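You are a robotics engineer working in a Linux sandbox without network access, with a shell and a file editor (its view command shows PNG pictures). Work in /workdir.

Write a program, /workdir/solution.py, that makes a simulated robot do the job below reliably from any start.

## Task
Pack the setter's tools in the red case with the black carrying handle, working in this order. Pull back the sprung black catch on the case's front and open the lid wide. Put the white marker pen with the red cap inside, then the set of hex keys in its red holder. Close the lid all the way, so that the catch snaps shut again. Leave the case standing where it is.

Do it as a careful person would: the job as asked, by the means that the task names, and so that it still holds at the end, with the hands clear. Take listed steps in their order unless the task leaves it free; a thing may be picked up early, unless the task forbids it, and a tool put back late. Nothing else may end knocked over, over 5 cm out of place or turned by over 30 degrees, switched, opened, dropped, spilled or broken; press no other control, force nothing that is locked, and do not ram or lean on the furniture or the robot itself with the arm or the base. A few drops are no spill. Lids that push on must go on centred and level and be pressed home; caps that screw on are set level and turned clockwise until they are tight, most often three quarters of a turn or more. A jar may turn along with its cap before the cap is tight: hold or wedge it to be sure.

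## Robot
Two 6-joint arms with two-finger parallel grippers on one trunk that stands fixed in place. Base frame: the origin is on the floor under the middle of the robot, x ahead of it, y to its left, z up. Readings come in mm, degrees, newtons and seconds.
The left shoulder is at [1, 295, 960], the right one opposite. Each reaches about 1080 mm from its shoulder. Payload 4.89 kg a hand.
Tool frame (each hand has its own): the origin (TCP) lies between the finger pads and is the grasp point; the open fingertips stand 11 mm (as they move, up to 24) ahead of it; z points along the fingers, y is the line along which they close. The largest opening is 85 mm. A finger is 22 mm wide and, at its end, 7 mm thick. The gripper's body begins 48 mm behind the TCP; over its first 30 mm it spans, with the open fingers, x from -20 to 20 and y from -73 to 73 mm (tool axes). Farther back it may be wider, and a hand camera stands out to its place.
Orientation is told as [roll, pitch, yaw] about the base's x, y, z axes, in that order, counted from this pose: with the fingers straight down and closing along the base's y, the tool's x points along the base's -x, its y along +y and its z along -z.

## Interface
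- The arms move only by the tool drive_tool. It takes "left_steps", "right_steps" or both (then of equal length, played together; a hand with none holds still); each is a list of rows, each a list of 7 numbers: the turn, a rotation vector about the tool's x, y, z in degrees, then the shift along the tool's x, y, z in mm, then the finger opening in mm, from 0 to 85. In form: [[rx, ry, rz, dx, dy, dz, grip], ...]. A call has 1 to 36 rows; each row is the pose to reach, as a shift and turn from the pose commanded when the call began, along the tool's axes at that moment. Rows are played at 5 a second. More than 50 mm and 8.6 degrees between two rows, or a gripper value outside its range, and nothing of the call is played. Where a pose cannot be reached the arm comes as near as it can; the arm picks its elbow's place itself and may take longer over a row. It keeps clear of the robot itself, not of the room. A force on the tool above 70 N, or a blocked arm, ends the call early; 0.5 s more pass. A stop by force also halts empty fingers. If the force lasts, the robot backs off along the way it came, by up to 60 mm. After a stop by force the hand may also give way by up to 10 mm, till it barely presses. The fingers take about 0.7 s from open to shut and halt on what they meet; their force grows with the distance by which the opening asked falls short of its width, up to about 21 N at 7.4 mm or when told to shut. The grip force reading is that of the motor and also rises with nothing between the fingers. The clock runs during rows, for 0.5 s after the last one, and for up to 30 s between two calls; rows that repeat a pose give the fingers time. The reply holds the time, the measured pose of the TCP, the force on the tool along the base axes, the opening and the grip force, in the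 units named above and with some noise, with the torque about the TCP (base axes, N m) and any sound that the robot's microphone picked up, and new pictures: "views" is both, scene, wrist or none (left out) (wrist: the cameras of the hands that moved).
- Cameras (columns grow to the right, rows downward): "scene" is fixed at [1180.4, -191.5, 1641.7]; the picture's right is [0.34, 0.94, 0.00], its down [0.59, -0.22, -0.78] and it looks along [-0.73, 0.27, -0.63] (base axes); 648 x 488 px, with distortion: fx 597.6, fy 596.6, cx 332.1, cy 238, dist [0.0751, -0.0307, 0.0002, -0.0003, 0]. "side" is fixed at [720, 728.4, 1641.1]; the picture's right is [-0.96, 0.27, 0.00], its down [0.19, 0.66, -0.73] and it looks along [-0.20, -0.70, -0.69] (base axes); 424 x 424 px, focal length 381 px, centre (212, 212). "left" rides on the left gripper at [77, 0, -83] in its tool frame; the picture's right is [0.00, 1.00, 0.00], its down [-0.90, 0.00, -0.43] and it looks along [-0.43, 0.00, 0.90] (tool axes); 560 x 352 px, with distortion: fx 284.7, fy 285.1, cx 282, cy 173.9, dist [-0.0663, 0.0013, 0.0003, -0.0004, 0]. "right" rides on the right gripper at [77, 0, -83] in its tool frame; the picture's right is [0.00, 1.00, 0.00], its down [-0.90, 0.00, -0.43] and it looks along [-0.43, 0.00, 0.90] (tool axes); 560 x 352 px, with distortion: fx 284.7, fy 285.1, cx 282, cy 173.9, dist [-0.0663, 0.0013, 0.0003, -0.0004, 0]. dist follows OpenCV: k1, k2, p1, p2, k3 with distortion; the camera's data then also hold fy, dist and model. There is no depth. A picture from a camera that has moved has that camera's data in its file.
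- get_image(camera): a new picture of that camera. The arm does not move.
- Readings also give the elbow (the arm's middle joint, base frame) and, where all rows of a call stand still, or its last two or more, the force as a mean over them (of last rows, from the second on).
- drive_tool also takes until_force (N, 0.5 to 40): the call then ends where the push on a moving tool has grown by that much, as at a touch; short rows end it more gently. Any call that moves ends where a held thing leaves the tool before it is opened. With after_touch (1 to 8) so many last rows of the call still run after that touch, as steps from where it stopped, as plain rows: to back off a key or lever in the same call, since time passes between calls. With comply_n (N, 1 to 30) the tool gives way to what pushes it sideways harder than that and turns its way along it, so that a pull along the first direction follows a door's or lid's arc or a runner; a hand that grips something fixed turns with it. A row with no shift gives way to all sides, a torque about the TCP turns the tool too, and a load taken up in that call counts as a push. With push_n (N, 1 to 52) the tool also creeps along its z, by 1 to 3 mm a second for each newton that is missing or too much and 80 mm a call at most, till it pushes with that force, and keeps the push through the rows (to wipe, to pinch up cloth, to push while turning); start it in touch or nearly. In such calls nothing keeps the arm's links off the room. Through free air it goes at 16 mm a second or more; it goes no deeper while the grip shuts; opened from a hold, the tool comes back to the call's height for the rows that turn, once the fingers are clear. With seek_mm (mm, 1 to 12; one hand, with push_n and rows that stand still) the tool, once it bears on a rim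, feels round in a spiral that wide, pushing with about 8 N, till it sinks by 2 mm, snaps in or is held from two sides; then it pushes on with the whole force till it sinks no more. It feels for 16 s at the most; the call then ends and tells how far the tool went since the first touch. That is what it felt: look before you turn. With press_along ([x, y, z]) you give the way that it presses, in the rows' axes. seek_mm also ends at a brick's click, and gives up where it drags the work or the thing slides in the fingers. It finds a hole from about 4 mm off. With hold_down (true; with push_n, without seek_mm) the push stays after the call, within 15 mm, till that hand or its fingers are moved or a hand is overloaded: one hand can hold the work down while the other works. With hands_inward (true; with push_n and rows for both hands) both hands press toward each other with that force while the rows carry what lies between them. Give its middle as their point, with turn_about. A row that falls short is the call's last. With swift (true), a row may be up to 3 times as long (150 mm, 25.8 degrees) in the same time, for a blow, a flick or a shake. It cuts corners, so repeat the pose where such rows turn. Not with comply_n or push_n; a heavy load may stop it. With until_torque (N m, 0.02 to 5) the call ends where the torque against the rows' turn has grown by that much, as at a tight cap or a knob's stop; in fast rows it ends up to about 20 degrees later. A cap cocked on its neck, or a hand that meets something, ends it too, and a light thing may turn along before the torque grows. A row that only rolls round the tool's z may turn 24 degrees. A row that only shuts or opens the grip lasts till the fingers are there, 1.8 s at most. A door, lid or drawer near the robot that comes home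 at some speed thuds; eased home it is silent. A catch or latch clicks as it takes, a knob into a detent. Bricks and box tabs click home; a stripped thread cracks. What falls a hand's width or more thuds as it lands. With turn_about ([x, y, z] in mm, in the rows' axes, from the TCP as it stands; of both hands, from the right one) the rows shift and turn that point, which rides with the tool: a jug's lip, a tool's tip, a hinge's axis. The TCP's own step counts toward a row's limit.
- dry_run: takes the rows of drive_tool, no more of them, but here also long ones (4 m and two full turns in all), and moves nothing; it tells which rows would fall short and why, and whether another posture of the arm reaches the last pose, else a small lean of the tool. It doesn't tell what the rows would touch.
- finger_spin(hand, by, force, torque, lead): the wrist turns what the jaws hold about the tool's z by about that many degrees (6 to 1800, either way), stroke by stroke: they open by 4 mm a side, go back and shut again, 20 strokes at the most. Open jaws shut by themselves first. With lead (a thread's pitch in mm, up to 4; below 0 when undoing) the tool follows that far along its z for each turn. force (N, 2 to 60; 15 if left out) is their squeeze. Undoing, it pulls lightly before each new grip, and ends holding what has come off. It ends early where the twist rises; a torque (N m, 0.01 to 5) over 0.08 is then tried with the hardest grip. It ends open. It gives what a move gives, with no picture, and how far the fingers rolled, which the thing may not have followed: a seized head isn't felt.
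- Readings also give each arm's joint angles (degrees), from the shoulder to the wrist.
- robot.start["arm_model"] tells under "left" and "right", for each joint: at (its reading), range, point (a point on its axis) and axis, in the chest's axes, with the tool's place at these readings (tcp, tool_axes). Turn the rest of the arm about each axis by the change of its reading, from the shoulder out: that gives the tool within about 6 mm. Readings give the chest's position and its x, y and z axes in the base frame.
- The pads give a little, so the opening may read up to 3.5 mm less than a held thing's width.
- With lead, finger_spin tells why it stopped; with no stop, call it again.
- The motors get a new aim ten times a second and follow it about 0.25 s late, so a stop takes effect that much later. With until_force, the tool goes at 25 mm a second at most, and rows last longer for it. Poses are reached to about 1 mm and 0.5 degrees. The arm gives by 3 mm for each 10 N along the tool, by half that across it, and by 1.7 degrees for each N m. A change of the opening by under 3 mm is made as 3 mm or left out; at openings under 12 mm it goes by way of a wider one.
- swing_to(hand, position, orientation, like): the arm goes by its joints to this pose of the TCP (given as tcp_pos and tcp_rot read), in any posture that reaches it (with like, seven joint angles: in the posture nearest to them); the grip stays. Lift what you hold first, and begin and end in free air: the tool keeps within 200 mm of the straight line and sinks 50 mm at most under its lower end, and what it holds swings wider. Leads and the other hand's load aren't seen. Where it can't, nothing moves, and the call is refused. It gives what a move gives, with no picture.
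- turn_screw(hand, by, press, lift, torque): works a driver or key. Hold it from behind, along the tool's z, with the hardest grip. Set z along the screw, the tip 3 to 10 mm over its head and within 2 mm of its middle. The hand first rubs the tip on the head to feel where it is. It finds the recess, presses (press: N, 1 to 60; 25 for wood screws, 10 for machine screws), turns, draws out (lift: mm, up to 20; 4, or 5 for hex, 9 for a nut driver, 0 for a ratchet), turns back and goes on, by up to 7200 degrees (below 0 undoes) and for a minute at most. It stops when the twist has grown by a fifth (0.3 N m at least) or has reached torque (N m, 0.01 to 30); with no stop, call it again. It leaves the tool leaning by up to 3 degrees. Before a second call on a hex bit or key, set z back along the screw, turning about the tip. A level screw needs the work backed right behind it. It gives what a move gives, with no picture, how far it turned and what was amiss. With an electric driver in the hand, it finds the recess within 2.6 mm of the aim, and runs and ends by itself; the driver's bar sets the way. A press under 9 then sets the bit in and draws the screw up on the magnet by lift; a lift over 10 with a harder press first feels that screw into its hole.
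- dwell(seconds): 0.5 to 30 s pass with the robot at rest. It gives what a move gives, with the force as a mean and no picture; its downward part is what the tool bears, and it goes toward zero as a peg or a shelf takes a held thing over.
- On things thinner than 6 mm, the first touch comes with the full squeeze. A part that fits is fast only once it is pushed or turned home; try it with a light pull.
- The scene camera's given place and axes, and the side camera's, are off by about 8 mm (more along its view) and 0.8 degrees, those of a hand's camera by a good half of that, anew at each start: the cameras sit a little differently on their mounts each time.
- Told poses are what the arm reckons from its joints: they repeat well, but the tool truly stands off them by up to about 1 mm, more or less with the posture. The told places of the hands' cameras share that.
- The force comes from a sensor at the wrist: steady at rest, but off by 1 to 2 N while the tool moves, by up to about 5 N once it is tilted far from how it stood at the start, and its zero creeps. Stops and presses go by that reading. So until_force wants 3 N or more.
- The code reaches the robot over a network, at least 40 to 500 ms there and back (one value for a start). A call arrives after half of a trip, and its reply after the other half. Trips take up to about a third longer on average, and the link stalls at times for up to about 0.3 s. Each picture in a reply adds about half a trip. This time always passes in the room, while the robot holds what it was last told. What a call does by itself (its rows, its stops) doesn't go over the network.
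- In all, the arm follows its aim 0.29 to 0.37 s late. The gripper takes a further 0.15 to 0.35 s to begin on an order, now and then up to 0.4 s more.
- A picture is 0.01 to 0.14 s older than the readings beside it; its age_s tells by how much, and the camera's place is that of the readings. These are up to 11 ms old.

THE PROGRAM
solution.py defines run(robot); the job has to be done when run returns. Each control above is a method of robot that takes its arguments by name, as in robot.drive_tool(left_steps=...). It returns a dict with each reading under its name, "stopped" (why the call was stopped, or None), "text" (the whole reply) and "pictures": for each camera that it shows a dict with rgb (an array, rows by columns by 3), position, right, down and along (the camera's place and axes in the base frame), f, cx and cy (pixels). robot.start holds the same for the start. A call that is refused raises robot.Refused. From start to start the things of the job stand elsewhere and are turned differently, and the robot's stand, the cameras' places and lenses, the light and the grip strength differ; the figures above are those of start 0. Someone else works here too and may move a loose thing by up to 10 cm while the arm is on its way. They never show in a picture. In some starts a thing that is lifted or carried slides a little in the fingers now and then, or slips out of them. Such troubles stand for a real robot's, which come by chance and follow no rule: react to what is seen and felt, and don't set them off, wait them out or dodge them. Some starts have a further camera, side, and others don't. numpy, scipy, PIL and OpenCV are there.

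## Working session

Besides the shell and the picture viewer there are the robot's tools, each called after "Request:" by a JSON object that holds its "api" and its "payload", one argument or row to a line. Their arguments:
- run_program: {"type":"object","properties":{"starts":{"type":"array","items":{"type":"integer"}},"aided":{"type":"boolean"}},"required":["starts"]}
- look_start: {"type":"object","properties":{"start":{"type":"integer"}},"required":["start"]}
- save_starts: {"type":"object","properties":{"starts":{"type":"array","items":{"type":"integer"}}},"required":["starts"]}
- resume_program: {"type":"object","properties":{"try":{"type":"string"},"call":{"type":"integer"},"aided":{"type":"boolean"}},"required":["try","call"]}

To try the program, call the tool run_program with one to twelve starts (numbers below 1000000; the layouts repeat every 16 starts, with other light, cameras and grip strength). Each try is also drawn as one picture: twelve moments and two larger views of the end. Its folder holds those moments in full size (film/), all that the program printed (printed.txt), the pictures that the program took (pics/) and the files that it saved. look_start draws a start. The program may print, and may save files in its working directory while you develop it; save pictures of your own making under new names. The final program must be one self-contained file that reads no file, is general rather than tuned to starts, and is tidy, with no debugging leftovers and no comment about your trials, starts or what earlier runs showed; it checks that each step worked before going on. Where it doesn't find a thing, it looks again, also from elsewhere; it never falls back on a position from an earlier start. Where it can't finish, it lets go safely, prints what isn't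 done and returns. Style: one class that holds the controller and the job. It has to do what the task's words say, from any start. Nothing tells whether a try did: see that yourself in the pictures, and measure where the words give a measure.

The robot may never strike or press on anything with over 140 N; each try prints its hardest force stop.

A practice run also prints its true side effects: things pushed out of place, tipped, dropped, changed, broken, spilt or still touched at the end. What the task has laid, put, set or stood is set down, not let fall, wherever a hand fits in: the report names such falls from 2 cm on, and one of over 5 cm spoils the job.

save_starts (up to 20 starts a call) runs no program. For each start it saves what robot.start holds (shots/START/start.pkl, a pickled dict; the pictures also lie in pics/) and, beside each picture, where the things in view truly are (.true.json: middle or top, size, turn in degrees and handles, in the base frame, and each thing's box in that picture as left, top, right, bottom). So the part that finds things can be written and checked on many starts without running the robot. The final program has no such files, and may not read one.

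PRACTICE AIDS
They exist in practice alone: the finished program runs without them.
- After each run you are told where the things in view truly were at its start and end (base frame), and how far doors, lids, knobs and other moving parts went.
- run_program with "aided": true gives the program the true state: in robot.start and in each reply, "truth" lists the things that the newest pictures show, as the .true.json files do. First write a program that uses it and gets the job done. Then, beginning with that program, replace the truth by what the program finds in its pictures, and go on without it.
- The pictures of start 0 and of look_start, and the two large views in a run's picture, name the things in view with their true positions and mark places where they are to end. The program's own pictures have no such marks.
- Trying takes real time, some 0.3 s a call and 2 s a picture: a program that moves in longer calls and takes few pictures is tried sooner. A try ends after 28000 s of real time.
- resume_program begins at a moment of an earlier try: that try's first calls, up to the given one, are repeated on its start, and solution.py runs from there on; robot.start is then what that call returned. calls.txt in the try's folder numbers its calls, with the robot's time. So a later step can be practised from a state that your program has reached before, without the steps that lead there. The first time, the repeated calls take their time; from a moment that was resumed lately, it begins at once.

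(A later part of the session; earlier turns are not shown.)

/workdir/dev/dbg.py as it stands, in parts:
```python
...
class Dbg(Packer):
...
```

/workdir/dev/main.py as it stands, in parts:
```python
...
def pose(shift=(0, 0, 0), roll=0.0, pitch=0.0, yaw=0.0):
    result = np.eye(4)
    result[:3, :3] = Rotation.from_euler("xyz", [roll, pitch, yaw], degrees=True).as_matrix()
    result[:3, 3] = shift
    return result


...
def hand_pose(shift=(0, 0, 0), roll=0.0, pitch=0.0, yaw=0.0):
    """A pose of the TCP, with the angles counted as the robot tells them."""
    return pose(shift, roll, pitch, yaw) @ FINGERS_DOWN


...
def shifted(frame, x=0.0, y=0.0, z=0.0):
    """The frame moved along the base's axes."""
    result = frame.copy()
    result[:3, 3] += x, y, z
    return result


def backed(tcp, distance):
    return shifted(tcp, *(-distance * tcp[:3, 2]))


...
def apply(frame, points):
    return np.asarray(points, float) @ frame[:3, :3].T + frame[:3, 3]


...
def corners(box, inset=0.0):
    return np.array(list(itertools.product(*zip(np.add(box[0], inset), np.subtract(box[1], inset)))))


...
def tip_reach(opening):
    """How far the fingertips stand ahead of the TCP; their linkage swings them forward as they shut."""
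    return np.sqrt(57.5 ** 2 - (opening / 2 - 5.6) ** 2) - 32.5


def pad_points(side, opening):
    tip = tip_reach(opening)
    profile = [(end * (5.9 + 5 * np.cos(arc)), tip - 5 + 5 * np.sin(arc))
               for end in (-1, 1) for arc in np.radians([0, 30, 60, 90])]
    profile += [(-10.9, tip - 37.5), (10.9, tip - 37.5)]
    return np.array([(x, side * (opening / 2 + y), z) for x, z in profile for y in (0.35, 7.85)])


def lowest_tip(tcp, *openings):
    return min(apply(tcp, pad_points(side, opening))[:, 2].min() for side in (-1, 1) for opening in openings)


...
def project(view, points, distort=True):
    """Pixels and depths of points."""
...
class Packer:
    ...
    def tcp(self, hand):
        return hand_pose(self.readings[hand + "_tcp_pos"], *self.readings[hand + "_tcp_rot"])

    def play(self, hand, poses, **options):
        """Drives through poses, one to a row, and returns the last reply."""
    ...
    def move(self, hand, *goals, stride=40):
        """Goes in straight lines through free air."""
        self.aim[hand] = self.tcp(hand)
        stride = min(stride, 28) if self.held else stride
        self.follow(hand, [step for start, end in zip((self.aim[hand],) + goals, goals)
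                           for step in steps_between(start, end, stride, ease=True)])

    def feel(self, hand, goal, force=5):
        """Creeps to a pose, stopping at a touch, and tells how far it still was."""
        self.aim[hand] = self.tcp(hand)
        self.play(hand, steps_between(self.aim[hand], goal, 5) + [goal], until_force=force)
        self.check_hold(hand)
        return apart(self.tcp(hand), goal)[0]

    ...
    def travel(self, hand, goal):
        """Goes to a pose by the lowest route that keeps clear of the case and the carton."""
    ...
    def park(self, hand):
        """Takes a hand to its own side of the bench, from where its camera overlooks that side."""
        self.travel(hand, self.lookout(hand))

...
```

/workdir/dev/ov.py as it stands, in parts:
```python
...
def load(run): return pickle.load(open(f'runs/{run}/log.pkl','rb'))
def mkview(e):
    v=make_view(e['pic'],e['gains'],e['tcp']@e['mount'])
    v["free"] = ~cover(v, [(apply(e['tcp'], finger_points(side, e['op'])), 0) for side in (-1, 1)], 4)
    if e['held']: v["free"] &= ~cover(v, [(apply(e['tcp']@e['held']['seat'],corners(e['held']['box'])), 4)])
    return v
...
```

```bash
cd /workdir && grep -v "find L" runs/020_start109/trace.txt | cut -c1-200 | sed 's/array//g' | head -44
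cat > dev/cl.py <<'EOF'
"""cl.py run:idx ... -> clutter overlays"""
import sys; sys.path.insert(0,'dev')
from ov import *
ims=[]
for a in sys.argv[1:]:
    run,i=a.split(':'); e=load(run)[int(i)]; v=mkview(e); s=1.4
    im=cv2.resize(np.ascontiguousarray(e['pic']['rgb'][...,::-1]),None,fx=s,fy=s,interpolation=cv2.INTER_CUBIC)
    C=e.get('clutter'); top=np.full((493,493,3),60,np.uint8); c=e['seen']['frame'][:3,3]
    if C is not None:
        tops={}
        for x,y,z in C: tops[x,y]=max(z,tops.get((x,y),0))
        P=np.array([(*k,z) for k,z in tops.items()]); col=cv2.applyColorMap(np.uint8(np.clip((P[:,2]-820)*2,0,255))[:,None],cv2.COLORMAP_JET)[:,0]
        for p,q,k in zip(project(v,P)[0],P,col):
            cv2.circle(im,tuple(np.int32((p+.5)*s)),1,k.tolist(),-1); cv2.circle(top,tuple(np.int32((q-c)[1::-1]*1.7+246)),2,k.tolist(),-1)
    B=apply(e['seen']['frame'],corners(e['seen']['box'])); cv2.polylines(top,[cv2.convexHull(np.int32((B-c)[:,1::-1]*1.7+246))],True,(255,255,255))
    ims.append(np.hstack([im,top]))
cv2.imwrite('view/m.png',np.vstack(ims))
EOF
python3 dev/cl.py $(grep inspect runs/020_start109/trace.txt | head -3 | sed 's/.*inspect L\([0-9]*\).*/020_start109:\1/')
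```

```text
[107s c1] open left 84.0 -> 84.0 0.0
[111s c3] open right 85.0 -> 85.3 0.1
[132s c17] inspect L5 ('bench', ([648.1, 159.6, 828.9]), 1, 'slope', 0) clutter 10526 true ([649.0, 159.0, 830.0], 1.0, 54, [816.0, 844.0])
[132s c17] grasp None
[132s c17] nudge (([-85. ,  16.2,  18. ]), ([ -0. , -35. , -89.2]), 'room', ([ 2.3,  0.6, 30.9]))
[147s c20] feel left 0.6 None [-1.0, 0.6, -0.6]
[148s c21] feel left 0.8 None [-1.2, 0.5, -0.7]
[151s c22] feel left 0.3 None [-1.7, 0.2, -0.5]
[181s c37] inspect L11 ('bench', ([665.8, 160.8, 828.9]), -1, 'slope', 0) clutter 8883 true ([666.0, 160.0, 830.0], -2.0, 54, [816.0, 844.0])
[181s c37] grasp None
[181s c37] nudge (([-85. ,   8.4,  18.9]), ([-0. , 15. , 88.5]), 'room', ([-1.6, -2.6,  9.7]))
[196s c40] feel left 0.3 None [-0.3, -0.2, -1.4]
[197s c41] feel left 0.7 None [-1.1, -0.1, -0.8]
[200s c42] feel left 0.5 None [-0.7, -0.2, -1.7]
[229s c57] inspect L17 ('bench', ([687.9, 161.8, 828.9]), -2, 'slope', 0) clutter 9976 true ([688.0, 161.0, 830.0], -3.0, 54, [816.0, 844.0])
[229s c57] grasp None
[229s c57] nudge (([-85. ,  12.4,  18.9]), ([-0. , 25. , 87.7]), 'room', ([ 7.7,  7.2, 15.8]))
[243s c60] feel left 0.7 None [-1.0, -0.3, -0.5]
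[245s c61] feel left 0.8 None [-1.4, -0.5, -0.5]
[248s c62] feel left 0.4 None [-1.9, 0.0, -1.0]
[277s c77] inspect L23 ('bench', ([708.8, 162.6, 828.9]), -4, 'slope', 0) clutter 9164 true ([709.0, 162.0, 830.0], -3.0, 54, [816.0, 844.0])
[281s c78] grasp None
Trouble packing the marker pen: there is no room to take the marker pen.
[308s c93] inspect L29 ('bench', ([709.2, 163. , 828.9]), -3, 'slope', 0) clutter 9328 true ([709.0, 162.0, 830.0], -3.0, 54, [816.0, 844.0])
[308s c93] grasp None
[308s c93] nudge (([-85. ,  12.4,  18.9]), ([  0., -25., -93.]), 'room', ([9.9, 9.3, 8.3]))
[324s c96] feel left 0.8 None [-1.4, 0.5, -1.1]
[325s c97] feel left 0.5 None [-1.2, 0.4, -1.4]
[328s c98] feel left 0.2 None [-1.4, -0.3, -0.9]
[357s c113] inspect L35 ('bench', ([730.3, 163.2, 828.9]), -4, 'slope', 0) clutter 13105 true ([731.0, 163.0, 830.0], -4.0, 54, [816.0, 844.0])
[357s c113] grasp None
[357s c113] nudge (([-85. ,   8.4,  18.9]), ([  0. , -15. , -94.5]), 'room', ([-1.8, -2.1, -2. ]))
[370s c116] feel left 7.7 touch [0.2, 0.1, -1.3]
Trouble packing the marker pen: the fingers met something beside the marker pen.
[372s c117] open left 10.0 -> 9.9 0.1
[400s c132] inspect L41 ('bench', ([730.7, 163.4, 828.9]), -4, 'slope', 0) clutter 14415 true ([731.0, 163.0, 830.0], -4.0, 54, [816.0, 844.0])
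[400s c132] grasp None
[400s c132] nudge (([-85. ,   8.4,  18.9]), ([  0., -15., -94.]), 'room', ([-2. , -2.2,  2.5]))
[414s c135] feel left 8.6 touch [0.2, -0.1, -1.0]
Trouble packing the marker pen: the fingers met something beside the marker pen.
[416s c136] open left 10.0 -> 9.9 0.1
[444s c151] inspect L47 ('bench', ([730.4, 163.4, 828.9]), -5, 'slope', 0) clutter 13512 true ([731.0, 163.0, 830.0], -4.0, 54, [816.0, 844.0])
[444s c151] grasp None
[444s c151] nudge None
```

View /workdir/view/m.png

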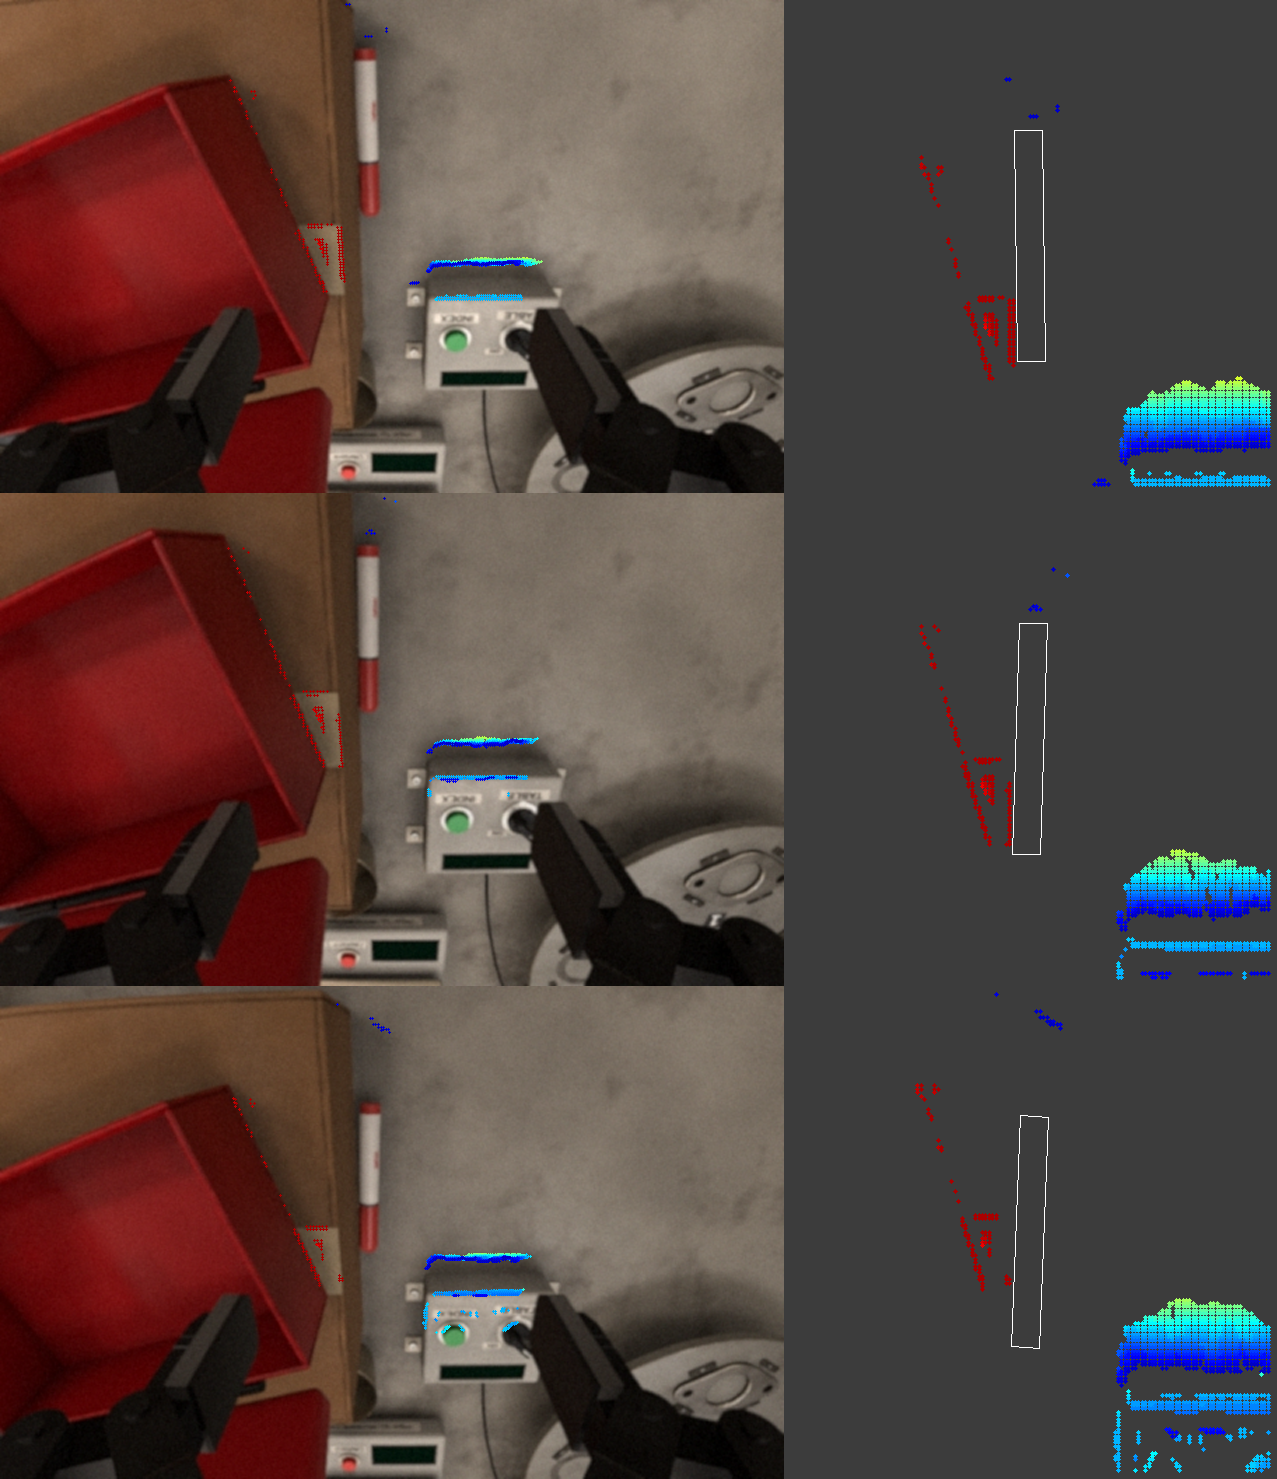

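```bash
cd /workdir && cat > dev/e8.py <<'EOF'

def _exp(s):
    h = "left"; s.park(h); s.opening[h] = 0
    def tr():
        s.play(h, [s.aim[h]] * 2, views="both"); t = s.T["marker pen"]; return t["centre"], t["yaw"], t["tilt"]
    def flush():
        c, yaw, _ = tr()
        for x in (-35, 35, -35):
            p = hand_pose((c[0] + x, 235, 820 + 3), roll=0, pitch=-35, yaw=-90) @ pose((0, 0, -tip_reach(0))); p = shifted(p, z=822.5 - lowest_tip(p, 0))
            s.travel(h, backed(p, 140)); s.move(h, backed(p, 30)); s.feel(h, p); s.feel(h, shifted(p, y=-65), 3); s.move(h, shifted(s.tcp(h), y=20), backed(p, 140))
        return tr()
    for end, skew, off, run in VARIANTS:
        c, yaw, tilt = tr(); ground = pose((c[0], c[1], 820), yaw=(yaw + 90) % 180 - 90)
        tilted = pose(roll=-35) @ hand_pose(yaw=-90 - end * skew) @ pose((0, 0, -tip_reach(0))); tilted = shifted(tilted, z=2.5 - lowest_tip(tilted, 0))
        ymin = min(apply(tilted, pad_points(k, 0))[:, 1].min() for k in (-1, 1))
        a = ground @ shifted(tilted, end * (68 + 20), -8.25 + off - ymin); b = shifted(a, *(ground[:3, 0] * -end * (run + 12)))
        s.travel(h, backed(a, 140)); s.move(h, backed(a, 50)); l1 = s.feel(h, a, 4); l2 = s.feel(h, b, 8); r = tr()
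        s.move(h, shifted(s.tcp(h), 5 * end, 5), backed(shifted(s.tcp(h), 5 * end, 5), 140))
        _print(end, skew, off, "before", c, yaw, tilt, "left", round(l1), round(l2), "after", r); flush()
Dbg.run = _exp
VARIANTS = [(-1, 15, 1.5, 60), (1, 15, 1.5, 60), (-1, 15, 4, 60), (1, 15, 4, 60), (-1, 30, 1.5, 60), (1, 30, 1.5, 60)]
EOF
python3 dev/mkr.py 019_start109 53 m dev/e8.py
```

```text
(no output)
```

Request:
{"api": "resume_program", "payload": {
  "try": "019_start109",
  "call": 53,
  "aided": true
}}

```text
start 109: the program ran to its end; ended at 185 s after 31 calls; force stops 1, the hardest at 128 N; side effects: tip case was pushed out of place; carton is still touched; paint marker was dropped, not set down; marker pen was let fall 8 cm into its place; picture: runs/021_start109/film.png
truly, at the start (base frame, mm): tip case lid middle [693.0, 16.0, 1026.0], turned to -0.0 degrees (shut 0.0, open 100.0); marker pen middle [697.0, 403.0, 829.0], turned 12.0 degrees; welding tip case middle [695.0, 16.0, 983.0], turned -72.0 degrees; hex key set middle [725.0, -407.0, 834.0], turned -109.0 degrees; tip case catch middle [619.0, -9.0, 1003.0], turned to -0.0 degrees (shut 0.0, open 40.0)
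truly, at the end (base frame, mm): tip case lid middle [800.0, -80.0, 1084.0], turned to 100.0 degrees (shut 0.0, open 100.0); marker pen middle [696.0, -55.0, 962.0], turned -43.0 degrees; welding tip case middle [702.0, -90.0, 983.0], turned -84.0 degrees; hex key set middle [725.0, -407.0, 834.0], turned -109.0 degrees; taped carton middle [700.0, -33.0, 885.0], turned -84.0 degrees; stud middle [899.0, 111.0, 841.0], turned 88.0 degrees; stud middle [888.0, 120.0, 831.0], turned 175.0 degrees; stud middle [911.0, 125.0, 840.0], turned -87.0 degrees; steel cup middle [910.0, 120.0, 845.0], turned -90.0 degrees; stud middle [903.0, 120.0, 831.0], turned -5.0 degrees; stud middle [917.0, 119.0, 831.0], turned 175.0 degrees; stud middle [932.0, 120.0, 831.0], turned -5.0 degrees; round table index button middle [831.0, 241.0, 865.0], slid to -0.0 (shut 0.0, open 4.0); stud middle [955.0, 34.0, 827.0], turned 120.0 degrees; stud middle [941.0, -28.0, 827.0], turned -25.0 degrees; tip case catch middle [792.0, -81.0, 1165.0], turned to -0.0 degrees (shut 0.0, open 40.0)
truly, parts that move: tip case lid turns from 0 (shut) to 100 (open) degrees: -0 at the start, -0 to 100 on the way, 100 at the end; tip case catch turns from 0 (shut) to 40 (open) degrees: -0 at the start, -0 to -0 on the way, -0 at the end; round table index button slides from 0 (shut) to 4 (open) mm: -0 at the start, -0 to -0 on the way, -0 at the end; round table power switch turns from 0 (shut) to 90 (open) degrees: 0 at the start, 0 to 0 on the way, 0 at the end; small round table turns from 0 (shut) to 360 (open) degrees: -0 at the start, -0 to -0 on the way, -0 at the end
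-1 15 1.5 before [680.0, 45.0, 963.0] -32.0 0 left 56 90 after ([675.0, 11.0, 963.0], -27.0, 0)
Traceback (most recent call last):
  File "solution.py", line 1418, in run
    try: p.run()
         ~~~~~^^
  File "solution.py", line 1439, in _exp
    s.travel(h, backed(a, 140)); s.move(h, backed(a, 50)); l1 = s.feel(h, a, 4); l2 = s.feel(h, b, 8); r = tr()
                                 ~~~~~~^^^^^^^^^^^^^^^^^^
  File "solution.py", line 546, in move
    self.follow(hand, [step for start, end in zip((self.aim[hand],) + goals, goals)
    ~~~~~~~~~~~^^^^^^^^^^^^^^^^^^^^^^^^^^^^^^^^^^^^^^^^^^^^^^^^^^^^^^^^^^^^^^^^^^^^
  File "solution.py", line 540, in follow
    raise RuntimeError(f"the {hand} hand did not get through: {stopped or 'it fell short'}")
RuntimeError: the left hand did not get through: stopped in row 4 (left hand): the force on the tool passed its limit at 128 N (the readings are from after the stop); the commanded pose is now the measured one
```

```bash
cd /workdir; ls; ls dev; ls runs | tail -30; wc -l dev/main.py dev/main_v4.py
```

```text
dev
pics
runs
shots
solution.py
start0
tr.py
view
b2.py
base.py
bundle.py
c1.py
cams.pkl
cl.py
core.py
dbg.py
drop.py
e1.py
e2.py
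e3.py
e4.py
e5.py
e6.py
e7.py
e8.py
geo.py
lv.py
main.py
main_v1.py
main_v2.py
main_v3.py
main_v4.py
mk.sh
mkd.sh
mkr.py
mont.py
ort.py
ov.py
t1.py
t2.py
t3.py
t4.py
t5.py
t6.py
t7.py
014_start4
014_start5
014_start7
015_start11
015_start13
015_start15
015_start6
015_start8
015_start9
016_start100
016_start101
016_start102
016_start103
017_start102
018_start101
018_start102
019_start102
019_start104
019_start105
019_start106
019_start107
019_start108
019_start109
019_start110
019_start111
019_start112
019_start113
019_start114
020_start109
021_start109
  1335 dev/main.py
  1152 dev/main_v4.py
  2487 total
```

```bash
cd /workdir; sed -n 1,520p dev/main.py
```

```text
"""Packs the marker pen and the hex key set into the red case and shuts it.

Lengths are in mm, angles in degrees, forces in N; poses are 4 x 4 matrices.
The case's frame lies in the middle of its underside, with x from the catch to
the hinge. A tool's frame lies in its middle, with x along it and z up.
"""
import itertools

import cv2
import numpy as np
from scipy.ndimage import map_coordinates
from scipy.optimize import least_squares
from scipy.spatial import KDTree
from scipy.spatial.transform import Rotation

SIDES = {"left": 1, "right": -1}
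WIDE = 85.0
CAMERA = np.array([[0, -0.9028, -0.43, 77], [1, 0, 0, 0], [0, -0.43, 0.9028, -83], [0, 0, 0, 1]])

# Boxes are given by their lowest and highest corner.
BODY = (-69.6, -109.3, 0.5), (69.6, 109.3, 65.5)
LID = (-72.8, -111.8, 65.5), (71.3, 111.8, 85)
LID_FITTINGS = ((-90, -19, 41), (-70, 19, 79)), ((-7, -58, 84), (7, 58, 111))
CARTON = (-150, -150, -130), (150, 150, 0)
WALL = 3.5
HINGE = (74, 0, 63)
LID_OPEN = 100.0

CATCH_PIVOT = (-76, 0, 74)
CATCH_LIP = (-84, 0, 45)
CATCH_WIDTH = 28.0
CATCH_FREE, CATCH_WIDE = 32.0, 36.0
CATCH_PITCH = -55.0
LIP_IN_HAND = (4.0, 0, 18.7)

# A tool lies in one of several ways, each with its width, height and look. A look is a list
# of contrasts on a level face: (colour, patches that have it, patches that lack it, the
# contrast to expect, whether it must be there). A patch is (x0, x1, y0, y1).
BARREL, CAP, PLUG = (-59, 18, -6, 6), (22, 67, -7, 7), (-67, -61, -6, 6)
MARKER = {
    "name": "marker pen", "side": "left", "length": 136, "tips": 1.5, "grips": (2, -6, -16, -28, 38, -42, 52, -54),
    "ways": [{"width": 16.5, "height": 18, "face": 14, "look": [
        ("pale", [BARREL], [(-59, 18, 10, 16), (-59, 18, -16, -10)], 0.3, True),
        ("red", [CAP], [BARREL], 0.6, True),
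        ("red", [PLUG], [BARREL], 0.3, True),
        ("pale", [(-59, -51, -6, 6), (10, 18, -6, 6)], [PLUG, (20, 28, -6, 6)], 0.6, False),
        ("red", [CAP], [(22, 67, 11, 17), (22, 67, -17, -11), (70, 78, -7, 7)], 1.0, False),
    ]}],
}
KEY_BARS, CHEEKS = (-45, 20, -11, 9), [(-52, 52, 13, 18), (-52, 52, -18, -13)]
CHEEK_ENDS = ("red", [(42, 52, 13, 18), (42, 52, -18, -13), (-52, -42, 13, 18), (-52, -42, -18, -13)],
              [(55, 65, -18, 18), (-65, -55, -18, 18)], 0.5, False)
HEX_KEYS = {
    "name": "hex key set", "side": "right", "length": 106, "tips": 4.0, "grips": (0, -8, 8, -18, 18, -30, 30, -42, 42),
    "ways": [{"width": 36, "height": 28, "face": 26, "look": [
        *(("red", [cheek], [KEY_BARS], 0.3, True) for cheek in CHEEKS),
        ("yellow", [(-46, 32, -12, -4)], [(-46, 22, -3, 7)], 0.12, True),
        ("yellow", [(24, 32, -12, -4), (-46, -38, -12, -4)], [(35, 43, -12, -4), (-58, -50, -12, -4)], 0.2, False),
        CHEEK_ENDS,
    ]}, {"width": 28, "height": 36, "face": 36, "look": [
        # On its side: a red plate with the heads of two pins.
        ("red", [(-34, 34, -10, 10)], [], 0.5, True),
        *(("red", [(pin + x - 1, pin + x + 1, y - 2, y + 2)], [(pin - 2, pin + 2, -2, 2)], 0.3, True)
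          for pin in (-40.5, 40.5) for x, y in ((-8, 0), (8, 0), (0, -9), (0, 9))),
    ]}, {"width": 36, "height": 28, "face": 26, "look": [
        # Upside down: a red web between the cheeks, which is open at both ends.
        ("red", [(-24, 24, -11, 11)], [], 0.5, True),
        *(("red", [(x - 9, x + 9, y - 2, y + 2)], [(x - 7, x + 7, -10, 10)], 0.3, True)
          for x in (-38, 38) for y in (-16, 16)),
        CHEEK_ENDS,
    ]}],
}


# Geometry

def pose(shift=(0, 0, 0), roll=0.0, pitch=0.0, yaw=0.0):
    result = np.eye(4)
    result[:3, :3] = Rotation.from_euler("xyz", [roll, pitch, yaw], degrees=True).as_matrix()
    result[:3, 3] = shift
    return result


FINGERS_DOWN = pose(pitch=180)


def hand_pose(shift=(0, 0, 0), roll=0.0, pitch=0.0, yaw=0.0):
    """A pose of the TCP, with the angles counted as the robot tells them."""
    return pose(shift, roll, pitch, yaw) @ FINGERS_DOWN


def hand_angles(tcp):
    return Rotation.from_matrix((tcp @ FINGERS_DOWN)[:3, :3]).as_euler("xyz", degrees=True)


def shifted(frame, x=0.0, y=0.0, z=0.0):
    """The frame moved along the base's axes."""
    result = frame.copy()
    result[:3, 3] += x, y, z
    return result


def backed(tcp, distance):
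    return shifted(tcp, *(-distance * tcp[:3, 2]))


def turned(point, axis, angle):
    """The turn about an axis through a point."""
    result = np.eye(4)
    result[:3, :3] = cv2.Rodrigues(np.radians(angle) * np.asarray(axis, float))[0]
    result[:3, 3] = point - result[:3, :3] @ point
    return result


def apply(frame, points):
    return np.asarray(points, float) @ frame[:3, :3].T + frame[:3, 3]


def apart(a, b):
    """The distance and the angle between two poses."""
    angle = Rotation.from_matrix(a[:3, :3].T @ b[:3, :3]).magnitude()
    return np.linalg.norm(a[:3, 3] - b[:3, 3]), np.degrees(angle)


def steps_between(start, end, stride, ease=False):
    """Hand poses from start to end that are at most a stride and 8 degrees apart."""
    shift, angles = end[:3, 3] - start[:3, 3], hand_angles(start)
    turn = hand_angles(end) - angles
    count = max(1, int(np.ceil(max(np.linalg.norm(shift) / stride, np.abs(turn).sum() / 8))))
    paces = [1 / 3, 2 / 3] + [1] * (count - 2) + [2 / 3, 1 / 3] if ease and count > 1 else [1] * count
    return [hand_pose(start[:3, 3] + part * shift, *(angles + part * turn))
            for part in np.cumsum(paces) / sum(paces)]


def corners(box, inset=0.0):
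    return np.array(list(itertools.product(*zip(np.add(box[0], inset), np.subtract(box[1], inset)))))


def heading(frame):
    return np.degrees(np.arctan2(frame[1, 0], frame[0, 0]))


def box_distance(frame, box, points):
    """How far points are outside a box; below zero inside it."""
    local = (points - frame[:3, 3]) @ frame[:3, :3]
    excess = np.maximum(np.subtract(box[0], local), local - box[1])
    return np.linalg.norm(np.maximum(excess, 0), axis=-1) + np.minimum(excess.max(-1), 0)


def ground_distance(frame, box, points):
    """The same, seen from straight above."""
    return box_distance(frame, ((*box[0][:2], -2000), (*box[1][:2], 2000)), points)


def climb(score, guess, steps, rounds):
    """Pattern search for the values with the best score; a step of 0 keeps its value."""
    best, values, steps = score(guess), np.array(guess, float), np.array(steps, float)
    for _ in range(rounds):
        for _ in range(15):
            before = best
            for move in np.concatenate([np.diag(steps), -np.diag(steps)]):
                trial = score(values + move) if move.any() else best
                if trial > best:
                    best, values = trial, values + move
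            if best == before:
                break
        steps /= 2
    return values, best


# Shapes: a part is the convex hull of some points, rounded by a radius.

def level_frame(place):
    return pose(place[:3], yaw=place[3])


def lid_turn(angle):
    return turned(HINGE, (0, 1, 0), angle)


def case_parts(state):
    """The body and the lid for a state (x, y, z, yaw, lid angle)."""
    frame = level_frame(state)
    return [(apply(frame, corners(BODY)), 0.0), (apply(frame @ lid_turn(state[4]), corners(LID, 4.7)), 4.7)]


def carton_parts(place):
    return [(apply(level_frame(place), corners(CARTON)), 0.0)]


def item_box(item, way):
    half = np.array([item["length"], way["width"], way["height"]]) / 2
    return -half, half


def tip_reach(opening):
    """How far the fingertips stand ahead of the TCP; their linkage swings them forward as they shut."""
    return np.sqrt(57.5 ** 2 - (opening / 2 - 5.6) ** 2) - 32.5


def pad_points(side, opening):
    tip = tip_reach(opening)
    profile = [(end * (5.9 + 5 * np.cos(arc)), tip - 5 + 5 * np.sin(arc))
               for end in (-1, 1) for arc in np.radians([0, 30, 60, 90])]
    profile += [(-10.9, tip - 37.5), (10.9, tip - 37.5)]
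    return np.array([(x, side * (opening / 2 + y), z) for x, z in profile for y in (0.35, 7.85)])


def lowest_tip(tcp, *openings):
    return min(apply(tcp, pad_points(side, opening))[:, 2].min() for side in (-1, 1) for opening in openings)


def finger_points(side, opening):
    """A pad with the links that carry it."""
    tip, face = tip_reach(opening), opening / 2
    links = [(9, face + 15, tip - 14), (16, face + 33, tip - 51), (-14, face - 6, tip - 60), (18, 75, -70)]
    return np.vstack([pad_points(side, opening), [(x, side * y, z) for x, y, z in links]])


def hand_balls(opening):
    """Balls (x, y, z, radius) that fill the gripper, its camera and the wrist."""
    tip, face = tip_reach(opening), opening / 2
    finger = [(7, face + 3.5, tip - 4, 4), (7, face + 7, tip - 20, 7), (5, face + 12, tip - 34, 10),
              (8, face + 21, tip - 51, 11), (8, 42 + face / 3, -52, 11), (8, 55, -74, 13)]
    trunk = [(0, 0, -72, 26), (0, 0, -110, 43), (0, 0, -150, 43), (0, 0, -195, 44), (0, 0, -245, 47),
             (82, 0, -100, 21), (55, 0, -115, 15), (-46, 0, -103, 28)]
    return np.array([(a * x, b * y, z, r) for x, y, z, r in finger for a in (-1, 1) for b in (-1, 1)] + trunk)


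# Pictures: a view holds a camera's pose, its lens and a map for each colour.

def make_view(picture, gains, frame=None):
    if frame is None:
        frame = np.eye(4)
        frame[:3] = np.transpose([picture[key] for key in ("right", "down", "along", "position")])
    rgb = cv2.GaussianBlur(np.float32(picture["rgb"] * gains), (0, 0), 0.8)
    r, g, b = cv2.split(rgb)
    total = r + g + b + 15
    redness = np.maximum(np.minimum(r - g, r - 2 * g + b), 0)
    red, near = np.minimum(redness / total / 0.3, 1), np.ones((7, 7))
    return {"pose": frame, "focal": np.array([picture["f"], picture.get("fy", picture["f"])]),
            "centre": np.array([picture["cx"], picture["cy"]]), "dist": picture.get("dist", np.zeros(5)),
            "free": np.ones(r.shape, bool), "red": red, "yellow": (np.minimum(r, g) - b) / total,
            "red edge": redness / np.maximum(cv2.dilate(redness, near), 20) * cv2.dilate(red, near),
            "brown": np.float32(((r - b) / total > 0.14) & (r - g > 0.5 * (g - b)) & (red < 0.4)),
            "pale": np.log(rgb.min(2) + 15), "dark": -np.log(rgb.max(2) + 15)}


def white_balance(rgb):
    """Gains that make the bulk of a picture of the room grey."""
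    pixels = rgb.reshape(-1, 3) + 1.0
    pixels = pixels[pixels[:, 1] > np.median(pixels[:, 1])]
    return np.median(pixels[:, 1:2] / pixels, axis=0)


def project(view, points, distort=True):
    """Pixels and depths of points."""
    local = (points - view["pose"][:3, 3]) @ view["pose"][:3, :3]
    depth = np.maximum(local[..., 2], 5.0)
    x, y = local[..., 0] / depth, local[..., 1] / depth
    if distort:
        k1, k2, p1, p2, k3 = view["dist"]
        r2 = np.minimum(x * x + y * y, 1.6)
        gain = 1 + r2 * (k1 + r2 * (k2 + r2 * k3))
        x, y = (x * gain + 2 * p1 * x * y + p2 * (r2 + 2 * x * x),
                y * gain + 2 * p2 * x * y + p1 * (r2 + 2 * y * y))
    return np.stack([x, y], -1) * view["focal"] + view["centre"], depth


def sample(image, pixels, mode="nearest"):
    return map_coordinates(image, [pixels[..., 1], pixels[..., 0]], order=1, mode=mode, output=np.float32)


def cover(view, parts, margin=0):
    """The pixels that the parts hide."""
    mask = np.zeros(view["free"].shape, np.uint8)
    for points, radius in parts:
        pixels, depth = project(view, points)
        hull = cv2.convexHull(np.int32(np.clip(pixels, -4000, 4000) * 8))
        cv2.fillConvexPoly(mask, hull, 1, shift=3)
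        rim = round(2 * (margin + min(radius * view["focal"][0] / depth.mean(), 30)))
        if rim:
            cv2.polylines(mask, [hull], True, 1, rim, shift=3)
    return mask.view(bool)


def fit_area(views, colour, shape, guesses, steps):
    """The values for which the shape best overlaps a colour in the views, and that overlap (0 to 1)."""
    wanted = [(view[colour] > 0.4) & view["free"] for view in views]

    def overlap(values):
        parts = shape(values)
        masks = [cover(view, parts) & view["free"] for view in views]
        return np.mean([np.count_nonzero(mask & want) / (np.count_nonzero(mask | want) + 1)
                        for mask, want in zip(masks, wanted)])

    return climb(overlap, max(guesses, key=overlap), steps, 4)


def outline(view, points):
    """Weights that blend a part's points into points on its silhouette, and into its tangents there."""
    pixels = project(view, points, distort=False)[0]
    ring = cv2.convexHull(np.float32(pixels), returnPoints=False)[:, 0]
    unit, blends = np.eye(len(points)), []
    for a, b in zip(ring, np.roll(ring, -1)):
        count = int(min(np.linalg.norm(pixels[b] - pixels[a]), 600) / 5)
        blends += [(unit[a] + part * (unit[b] - unit[a]), 0.002 * (unit[b] - unit[a]))
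                   for part in np.linspace(0, 1, count + 2)[1:-1]]
    return np.reshape(blends, (-1, 2, len(points)))


def outline_pixels(view, part, blends):
    """Pixels on a part's silhouette and the outward normals there."""
    points, radius = part
    pixels, depth = project(view, blends[:, 0] @ points)
    tangents = project(view, blends.sum(1) @ points)[0] - pixels
    normals = tangents[:, ::-1] * [1, -1] / (np.linalg.norm(tangents, axis=1, keepdims=True) + 1e-12)
    slant = np.hypot(1, ((pixels - view["centre"]) / view["focal"] * normals).sum(1))
    return pixels + normals * (radius * view["focal"][0] / depth * slant)[:, None], normals


def find_edges(image, pixels, normals, reach):
    """The steepest fall of the image along each normal, and whether it is distinct."""
    offsets = np.arange(-reach - 1.5, reach + 1.6, 0.5)
    lines = pixels[:, None] + offsets[:, None] * normals[:, None]
    profile = sum(sample(image, lines + aside * normals[:, None, ::-1] * [1, -1]) for aside in (-1.5, 0, 1.5)) / 3
    fall, offsets = profile[:, :-4] - profile[:, 4:], offsets[2:-2]
    peak = 1 + np.argmax((fall * np.exp(-(offsets / reach) ** 2 / 4.5))[:, 1:-1], axis=1)
    before, top, after = (fall[np.arange(len(peak)), peak + k] for k in (-1, 0, 1))
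    found = offsets[peak] + 0.25 * np.clip((before - after) / np.minimum(before - 2 * top + after, -1e-6), -2, 2)
    return pixels + normals * found[:, None], top > 0.2


def fit_edges(view, colour, shape, guess, spread, reaches):
    """Refines values so that the shape's silhouette lies on a colour's edges; also tells the share that does."""
    values, weight = np.array(guess, float), np.asarray(spread, float) ** -2.0
    for reach in reaches:
        parts, matches, visible = shape(values), [], 0
        for index, part in enumerate(parts):
            blends = outline(view, part[0])
            pixels, normals = outline_pixels(view, part, blends)
            free = view["free"] & ~cover(view, parts[:index] + parts[index + 1:], 6)
            seen = sample(np.pad(free[5:-5, 5:-5], 5).view(np.uint8), pixels, "constant") > 0.9
            edges, distinct = find_edges(view[colour], pixels, normals, reach)
            keep = seen & distinct
            matches.append((blends[keep], edges[keep], normals[keep]))
            visible += seen.sum()

        def misses(trial):
            return np.concatenate([((outline_pixels(view, part, blends)[0] - edges) * normals).sum(1)
                                   for part, (blends, edges, normals) in zip(shape(trial), matches)])

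        for _ in range(3):
            miss = misses(values)
            slopes = np.transpose([(misses(values + step) - miss) / 0.01 for step in 0.01 * np.eye(len(values))])
            trusted = slopes.T / (1 + (miss / (0.2 + 0.4 * reach)) ** 2) ** 2
            values -= np.linalg.solve(trusted @ slopes + np.diag(weight), trusted @ miss + weight * (values - guess))
    tolerance = 1 + view["focal"][0] / np.linalg.norm(shape(values)[-1][0].mean(0) - view["pose"][:3, 3])
    return values, np.count_nonzero(np.abs(misses(values)) < tolerance) / max(visible, 30)


def shared_rays(view, pictures):
    """For pairs of pictures from one camera: their numbers and the rays, in its axes, to spots that both show."""
    sift, lens, spots = cv2.SIFT_create(1500, contrastThreshold=0.015), np.diag([*view["focal"], 1]), []
    lens[:2, 2] = view["centre"]
    for picture in pictures:
        points, marks = sift.detectAndCompute(cv2.cvtColor(picture["rgb"], cv2.COLOR_RGB2GRAY), np.uint8(view["free"]))
        flat = cv2.undistortPoints(cv2.KeyPoint_convert(points), lens, np.array(view["dist"], float))
        spots.append((cv2.convertPointsToHomogeneous(flat)[:, 0], marks))
    for i, j in itertools.combinations(range(len(spots)), 2):
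        matches = [(best.queryIdx, best.trainIdx) for best, second in
                   cv2.BFMatcher().knnMatch(spots[i][1], spots[j][1], k=2) if best.distance < 0.7 * second.distance]
        if matches:
            yield i, j, *(spots[k][0][list(indices)] for k, indices in zip((i, j), zip(*matches)))


def fit_mount(view, opening, pictures, tcps):
    """A camera's pose on its hand, and the share of the lesser pad's outline that bears it out.

    The view shows the fingers, whose outline fixes the camera's place. The pictures,
    taken at the given TCP poses, fix its direction: rays to one spot have to meet.
    """
    pads, pairs = [], list(shared_rays(view, pictures))
    for side in (-1, 1):
        pad = pad_points(side, opening)
        blends = outline(view, pad)
        pixels, normals = outline_pixels(view, (pad, 0), blends)
        inner = (normals @ (-side, -0.7) > 0.3) & (pixels[:, 1] < len(view["dark"]) - 30)
        pads.append((blends[inner, 0] @ pad, normals[inner], np.full(inner.sum(), side)))
    points, normals, sides = map(np.concatenate, zip(*pads))

    def mounted(values):
        return {**view, "pose": shifted(CAMERA, *values[:3]) @ pose((0, 0, 0), *values[3:])}

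    def misses(values, edges, distinct):
        cameras, gaps = np.array(tcps) @ mounted(values)["pose"], []
        for i, j, first, second in pairs:
            planes = np.cross(cameras[j, :3, 3] - cameras[i, :3, 3], first @ cameras[i, :3, :3].T)
            gaps.append((planes * (second @ cameras[j, :3, :3].T)).sum(1) / (np.linalg.norm(planes, axis=1) + 1e-6))
        outside = ((project(mounted(values), points)[0] - edges) * normals).sum(1)
        return np.concatenate([np.where(distinct, outside, 9), *(0.5 * view["focal"][0] * gap for gap in gaps),
                               values / (20, 20, 20, 1.5, 1.5, 1.5)])

    shifts = np.mgrid[-15:15.1:1.2, -15:15.1:1.2, -20:20.1:2].reshape(3, -1).T
    pixels = project(view, points - shifts[:, None])[0]
    falls = sample(view["dark"], pixels - 3 * normals) - sample(view["dark"], pixels + 3 * normals)
    values = np.append(shifts[np.argmax(np.tanh(2 * falls).sum(1))], np.zeros(3))
    for scale in (2, 1, 0.5):
        edges = find_edges(view["dark"], project(mounted(values), points)[0], normals, 4)
        values = least_squares(misses, values, loss="cauchy", f_scale=scale, args=edges).x
    agrees = np.abs(misses(values, *edges)[:len(points)]) < 1.5
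    return mounted(values)["pose"], min(agrees[sides == side].mean() for side in (-1, 1))


def standing_points(views, centre):
    """Points on the edges of what stands up from the level round a centre: there all views show the same edge."""
    span, heights, window = np.arange(-140, 141, 2.0), np.arange(-6, 125, 3.0), (5, 5)
    plane = np.stack(np.broadcast_arrays(span[None, :], span[:, None], 0.0), -1) + centre
    masks = [cv2.erode(view["free"].view(np.uint8), np.ones((7, 7)), borderValue=0) for view in views]
    agreements, strengths = [], []
    for height in heights:
        slopes, counts = [], 0
        for view, mask in zip(views, masks):
            pixels = project(view, plane + (0, 0, height))[0]
            free = sample(mask, pixels, "constant")
            slopes.append(np.gradient(sample(view["pale"], pixels)) * free)
            counts += free
        common = (np.sum(slopes, axis=0) ** 2).sum(0) / np.maximum(counts, 1) ** 2
        total = np.square(slopes).sum((0, 1)) / np.maximum(counts, 1)
        agreements.append(cv2.blur(common, window) / (cv2.blur(total, window) + 0.015 ** 2) * (counts > 3.5))
        strengths.append(common * (common > 0.6 * cv2.dilate(common, np.ones(window))))
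    best = np.argmax(agreements, axis=0)
    found = (np.max(agreements, axis=0) > 0.8) & (np.take_along_axis(np.array(strengths), best[None], 0)[0] > 0.04 ** 2)
    return (plane + heights[best][..., None] * (0, 0, 1))[found & (heights[best] > 8)]


def contrast_probes(look, stretch=1.0):
    """For each contrast of a look: its colour, points (x, y), their weights and whether it must be there."""
    probes = []
    for colour, having, lacking, expected, needed in look:
        grids = [np.vstack([np.mgrid[x0:x1 + 0.1:2, y0:y1 + 0.1:1].reshape(2, -1).T for x0, x1, y0, y1 in patches])
                 for patches in (having, lacking) if patches]
        weights = [np.full(len(grid), sign / len(grid) / expected) for grid, sign in zip(grids, (1, -1))]
        probes.append((colour, np.vstack(grids) * (stretch, 1), np.concatenate(weights), needed))
    return probes


def match_look(view, probes, face):
    """How sharply a look lies on a face's frame, and how sure (0 to 1) it is there at all."""
    contrasts = np.array([weights @ sample(view[colour], project(view, points @ face[:3, :2].T + face[:3, 3])[0])
                          for colour, points, weights, _ in probes])
    return contrasts.mean(), np.clip(contrasts[[needed for *_, needed in probes]].min(), 0, 1)


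def settle_look(views, probes, face, steps):
    """Moves a face by (x, y, z, pitch, yaw) to where a look fits the views best, and ranks that fit."""
    def moved(values):
        return face @ pose(values[:3], 0, *values[3:])

    def sharpness(values):
        return sum(match_look(view, probes, moved(values))[0] for view in views)

    best = moved(climb(sharpness, np.zeros(5), steps, 3)[0])
    return best, np.median([np.prod(match_look(view, probes, best)) for view in views])


def scan_look(view, probes, centre, radius, allowed):
    """The few places (x, y, z, yaw) on a level plane round a centre where a look fits best."""
    cell, half = 2.5, 32
    span = np.arange(-radius - half * cell, radius + half * cell, cell)
    plane = np.stack(np.broadcast_arrays(span[None, :], span[:, None], 0.0), -1) + centre
    pixels = project(view, plane)[0]
    free = sample(view["free"].view(np.uint8), pixels, "constant")
    maps = {colour: sample(view[colour], pixels) * (1 if colour == "pale" else free) for colour, *_ in probes}
    valid = allowed(plane) & (free > 0.5) & (np.abs(plane - centre).max(-1) <= radius)
    near_red = cv2.dilate(np.uint8(maps["red"] > 0.3), np.ones((half, half)))
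    left, top, width, height = cv2.boundingRect(near_red * valid)
    if not width:
        return []
    window = np.s_[max(top - half, 0):top + height + half, max(left - half, 0):left + width + half]
    ranks, places = [], []
    for yaw in range(-180, 180, 6):
        contrasts = []
        for colour, points, weights, needed in probes:
            if needed:
                kernel = np.zeros((2 * half + 1, 2 * half + 1), np.float32)
                columns, rows = np.int32(np.round(points @ pose(yaw=yaw)[:2, :2].T / cell)).T + half
                np.add.at(kernel, (rows, columns), weights)
                contrasts.append(cv2.filter2D(maps[colour][window], -1, kernel))
        rank = valid[window] * np.clip(np.min(contrasts, axis=0), 0, 1) * np.mean(contrasts, axis=0)
        ranks.append(rank.max())
        places.append(np.append(plane[window].reshape(-1, 3)[np.argmax(rank)], yaw))
    peaks = ranks * (ranks >= np.maximum(np.roll(ranks, 1), np.roll(ranks, -1)))
    return [places[index] for index in np.argsort(-peaks)[:4] if peaks[index] > max(0.25, peaks.max() / 2)]


class Packer:
    """The controller of both arms and the job they do."""

    def __init__(self, robot):
        self.robot = robot
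        self.readings = dict(robot.start)
        self.gains = {name: white_balance(picture["rgb"]) for name, picture in robot.start["pictures"].items()}
        self.aim = {hand: self.tcp(hand) for hand in SIDES}
        self.opening = dict.fromkeys(SIDES, WIDE)
        self.mount = dict.fromkeys(SIDES, CAMERA)
        self.case = None      # x, y, z, yaw, lid angle
        self.carton = None    # x, y, z of its top, yaw
        self.held = None      # the tool in a hand
        self.clutter = None   # points that fill what stands near a fallen tool
        self.packed = {}      # by name: a tool's frame in the case's frame and its box
        self.dropped = {}     # by name: where a tool left the fingers on the way
        self.misses = 0       # grasps that failed
        self.clicked = False

    # Moving

    def tcp(self, hand):
        return hand_pose(self.readings[hand + "_tcp_pos"], *self.readings[hand + "_tcp_rot"])
```

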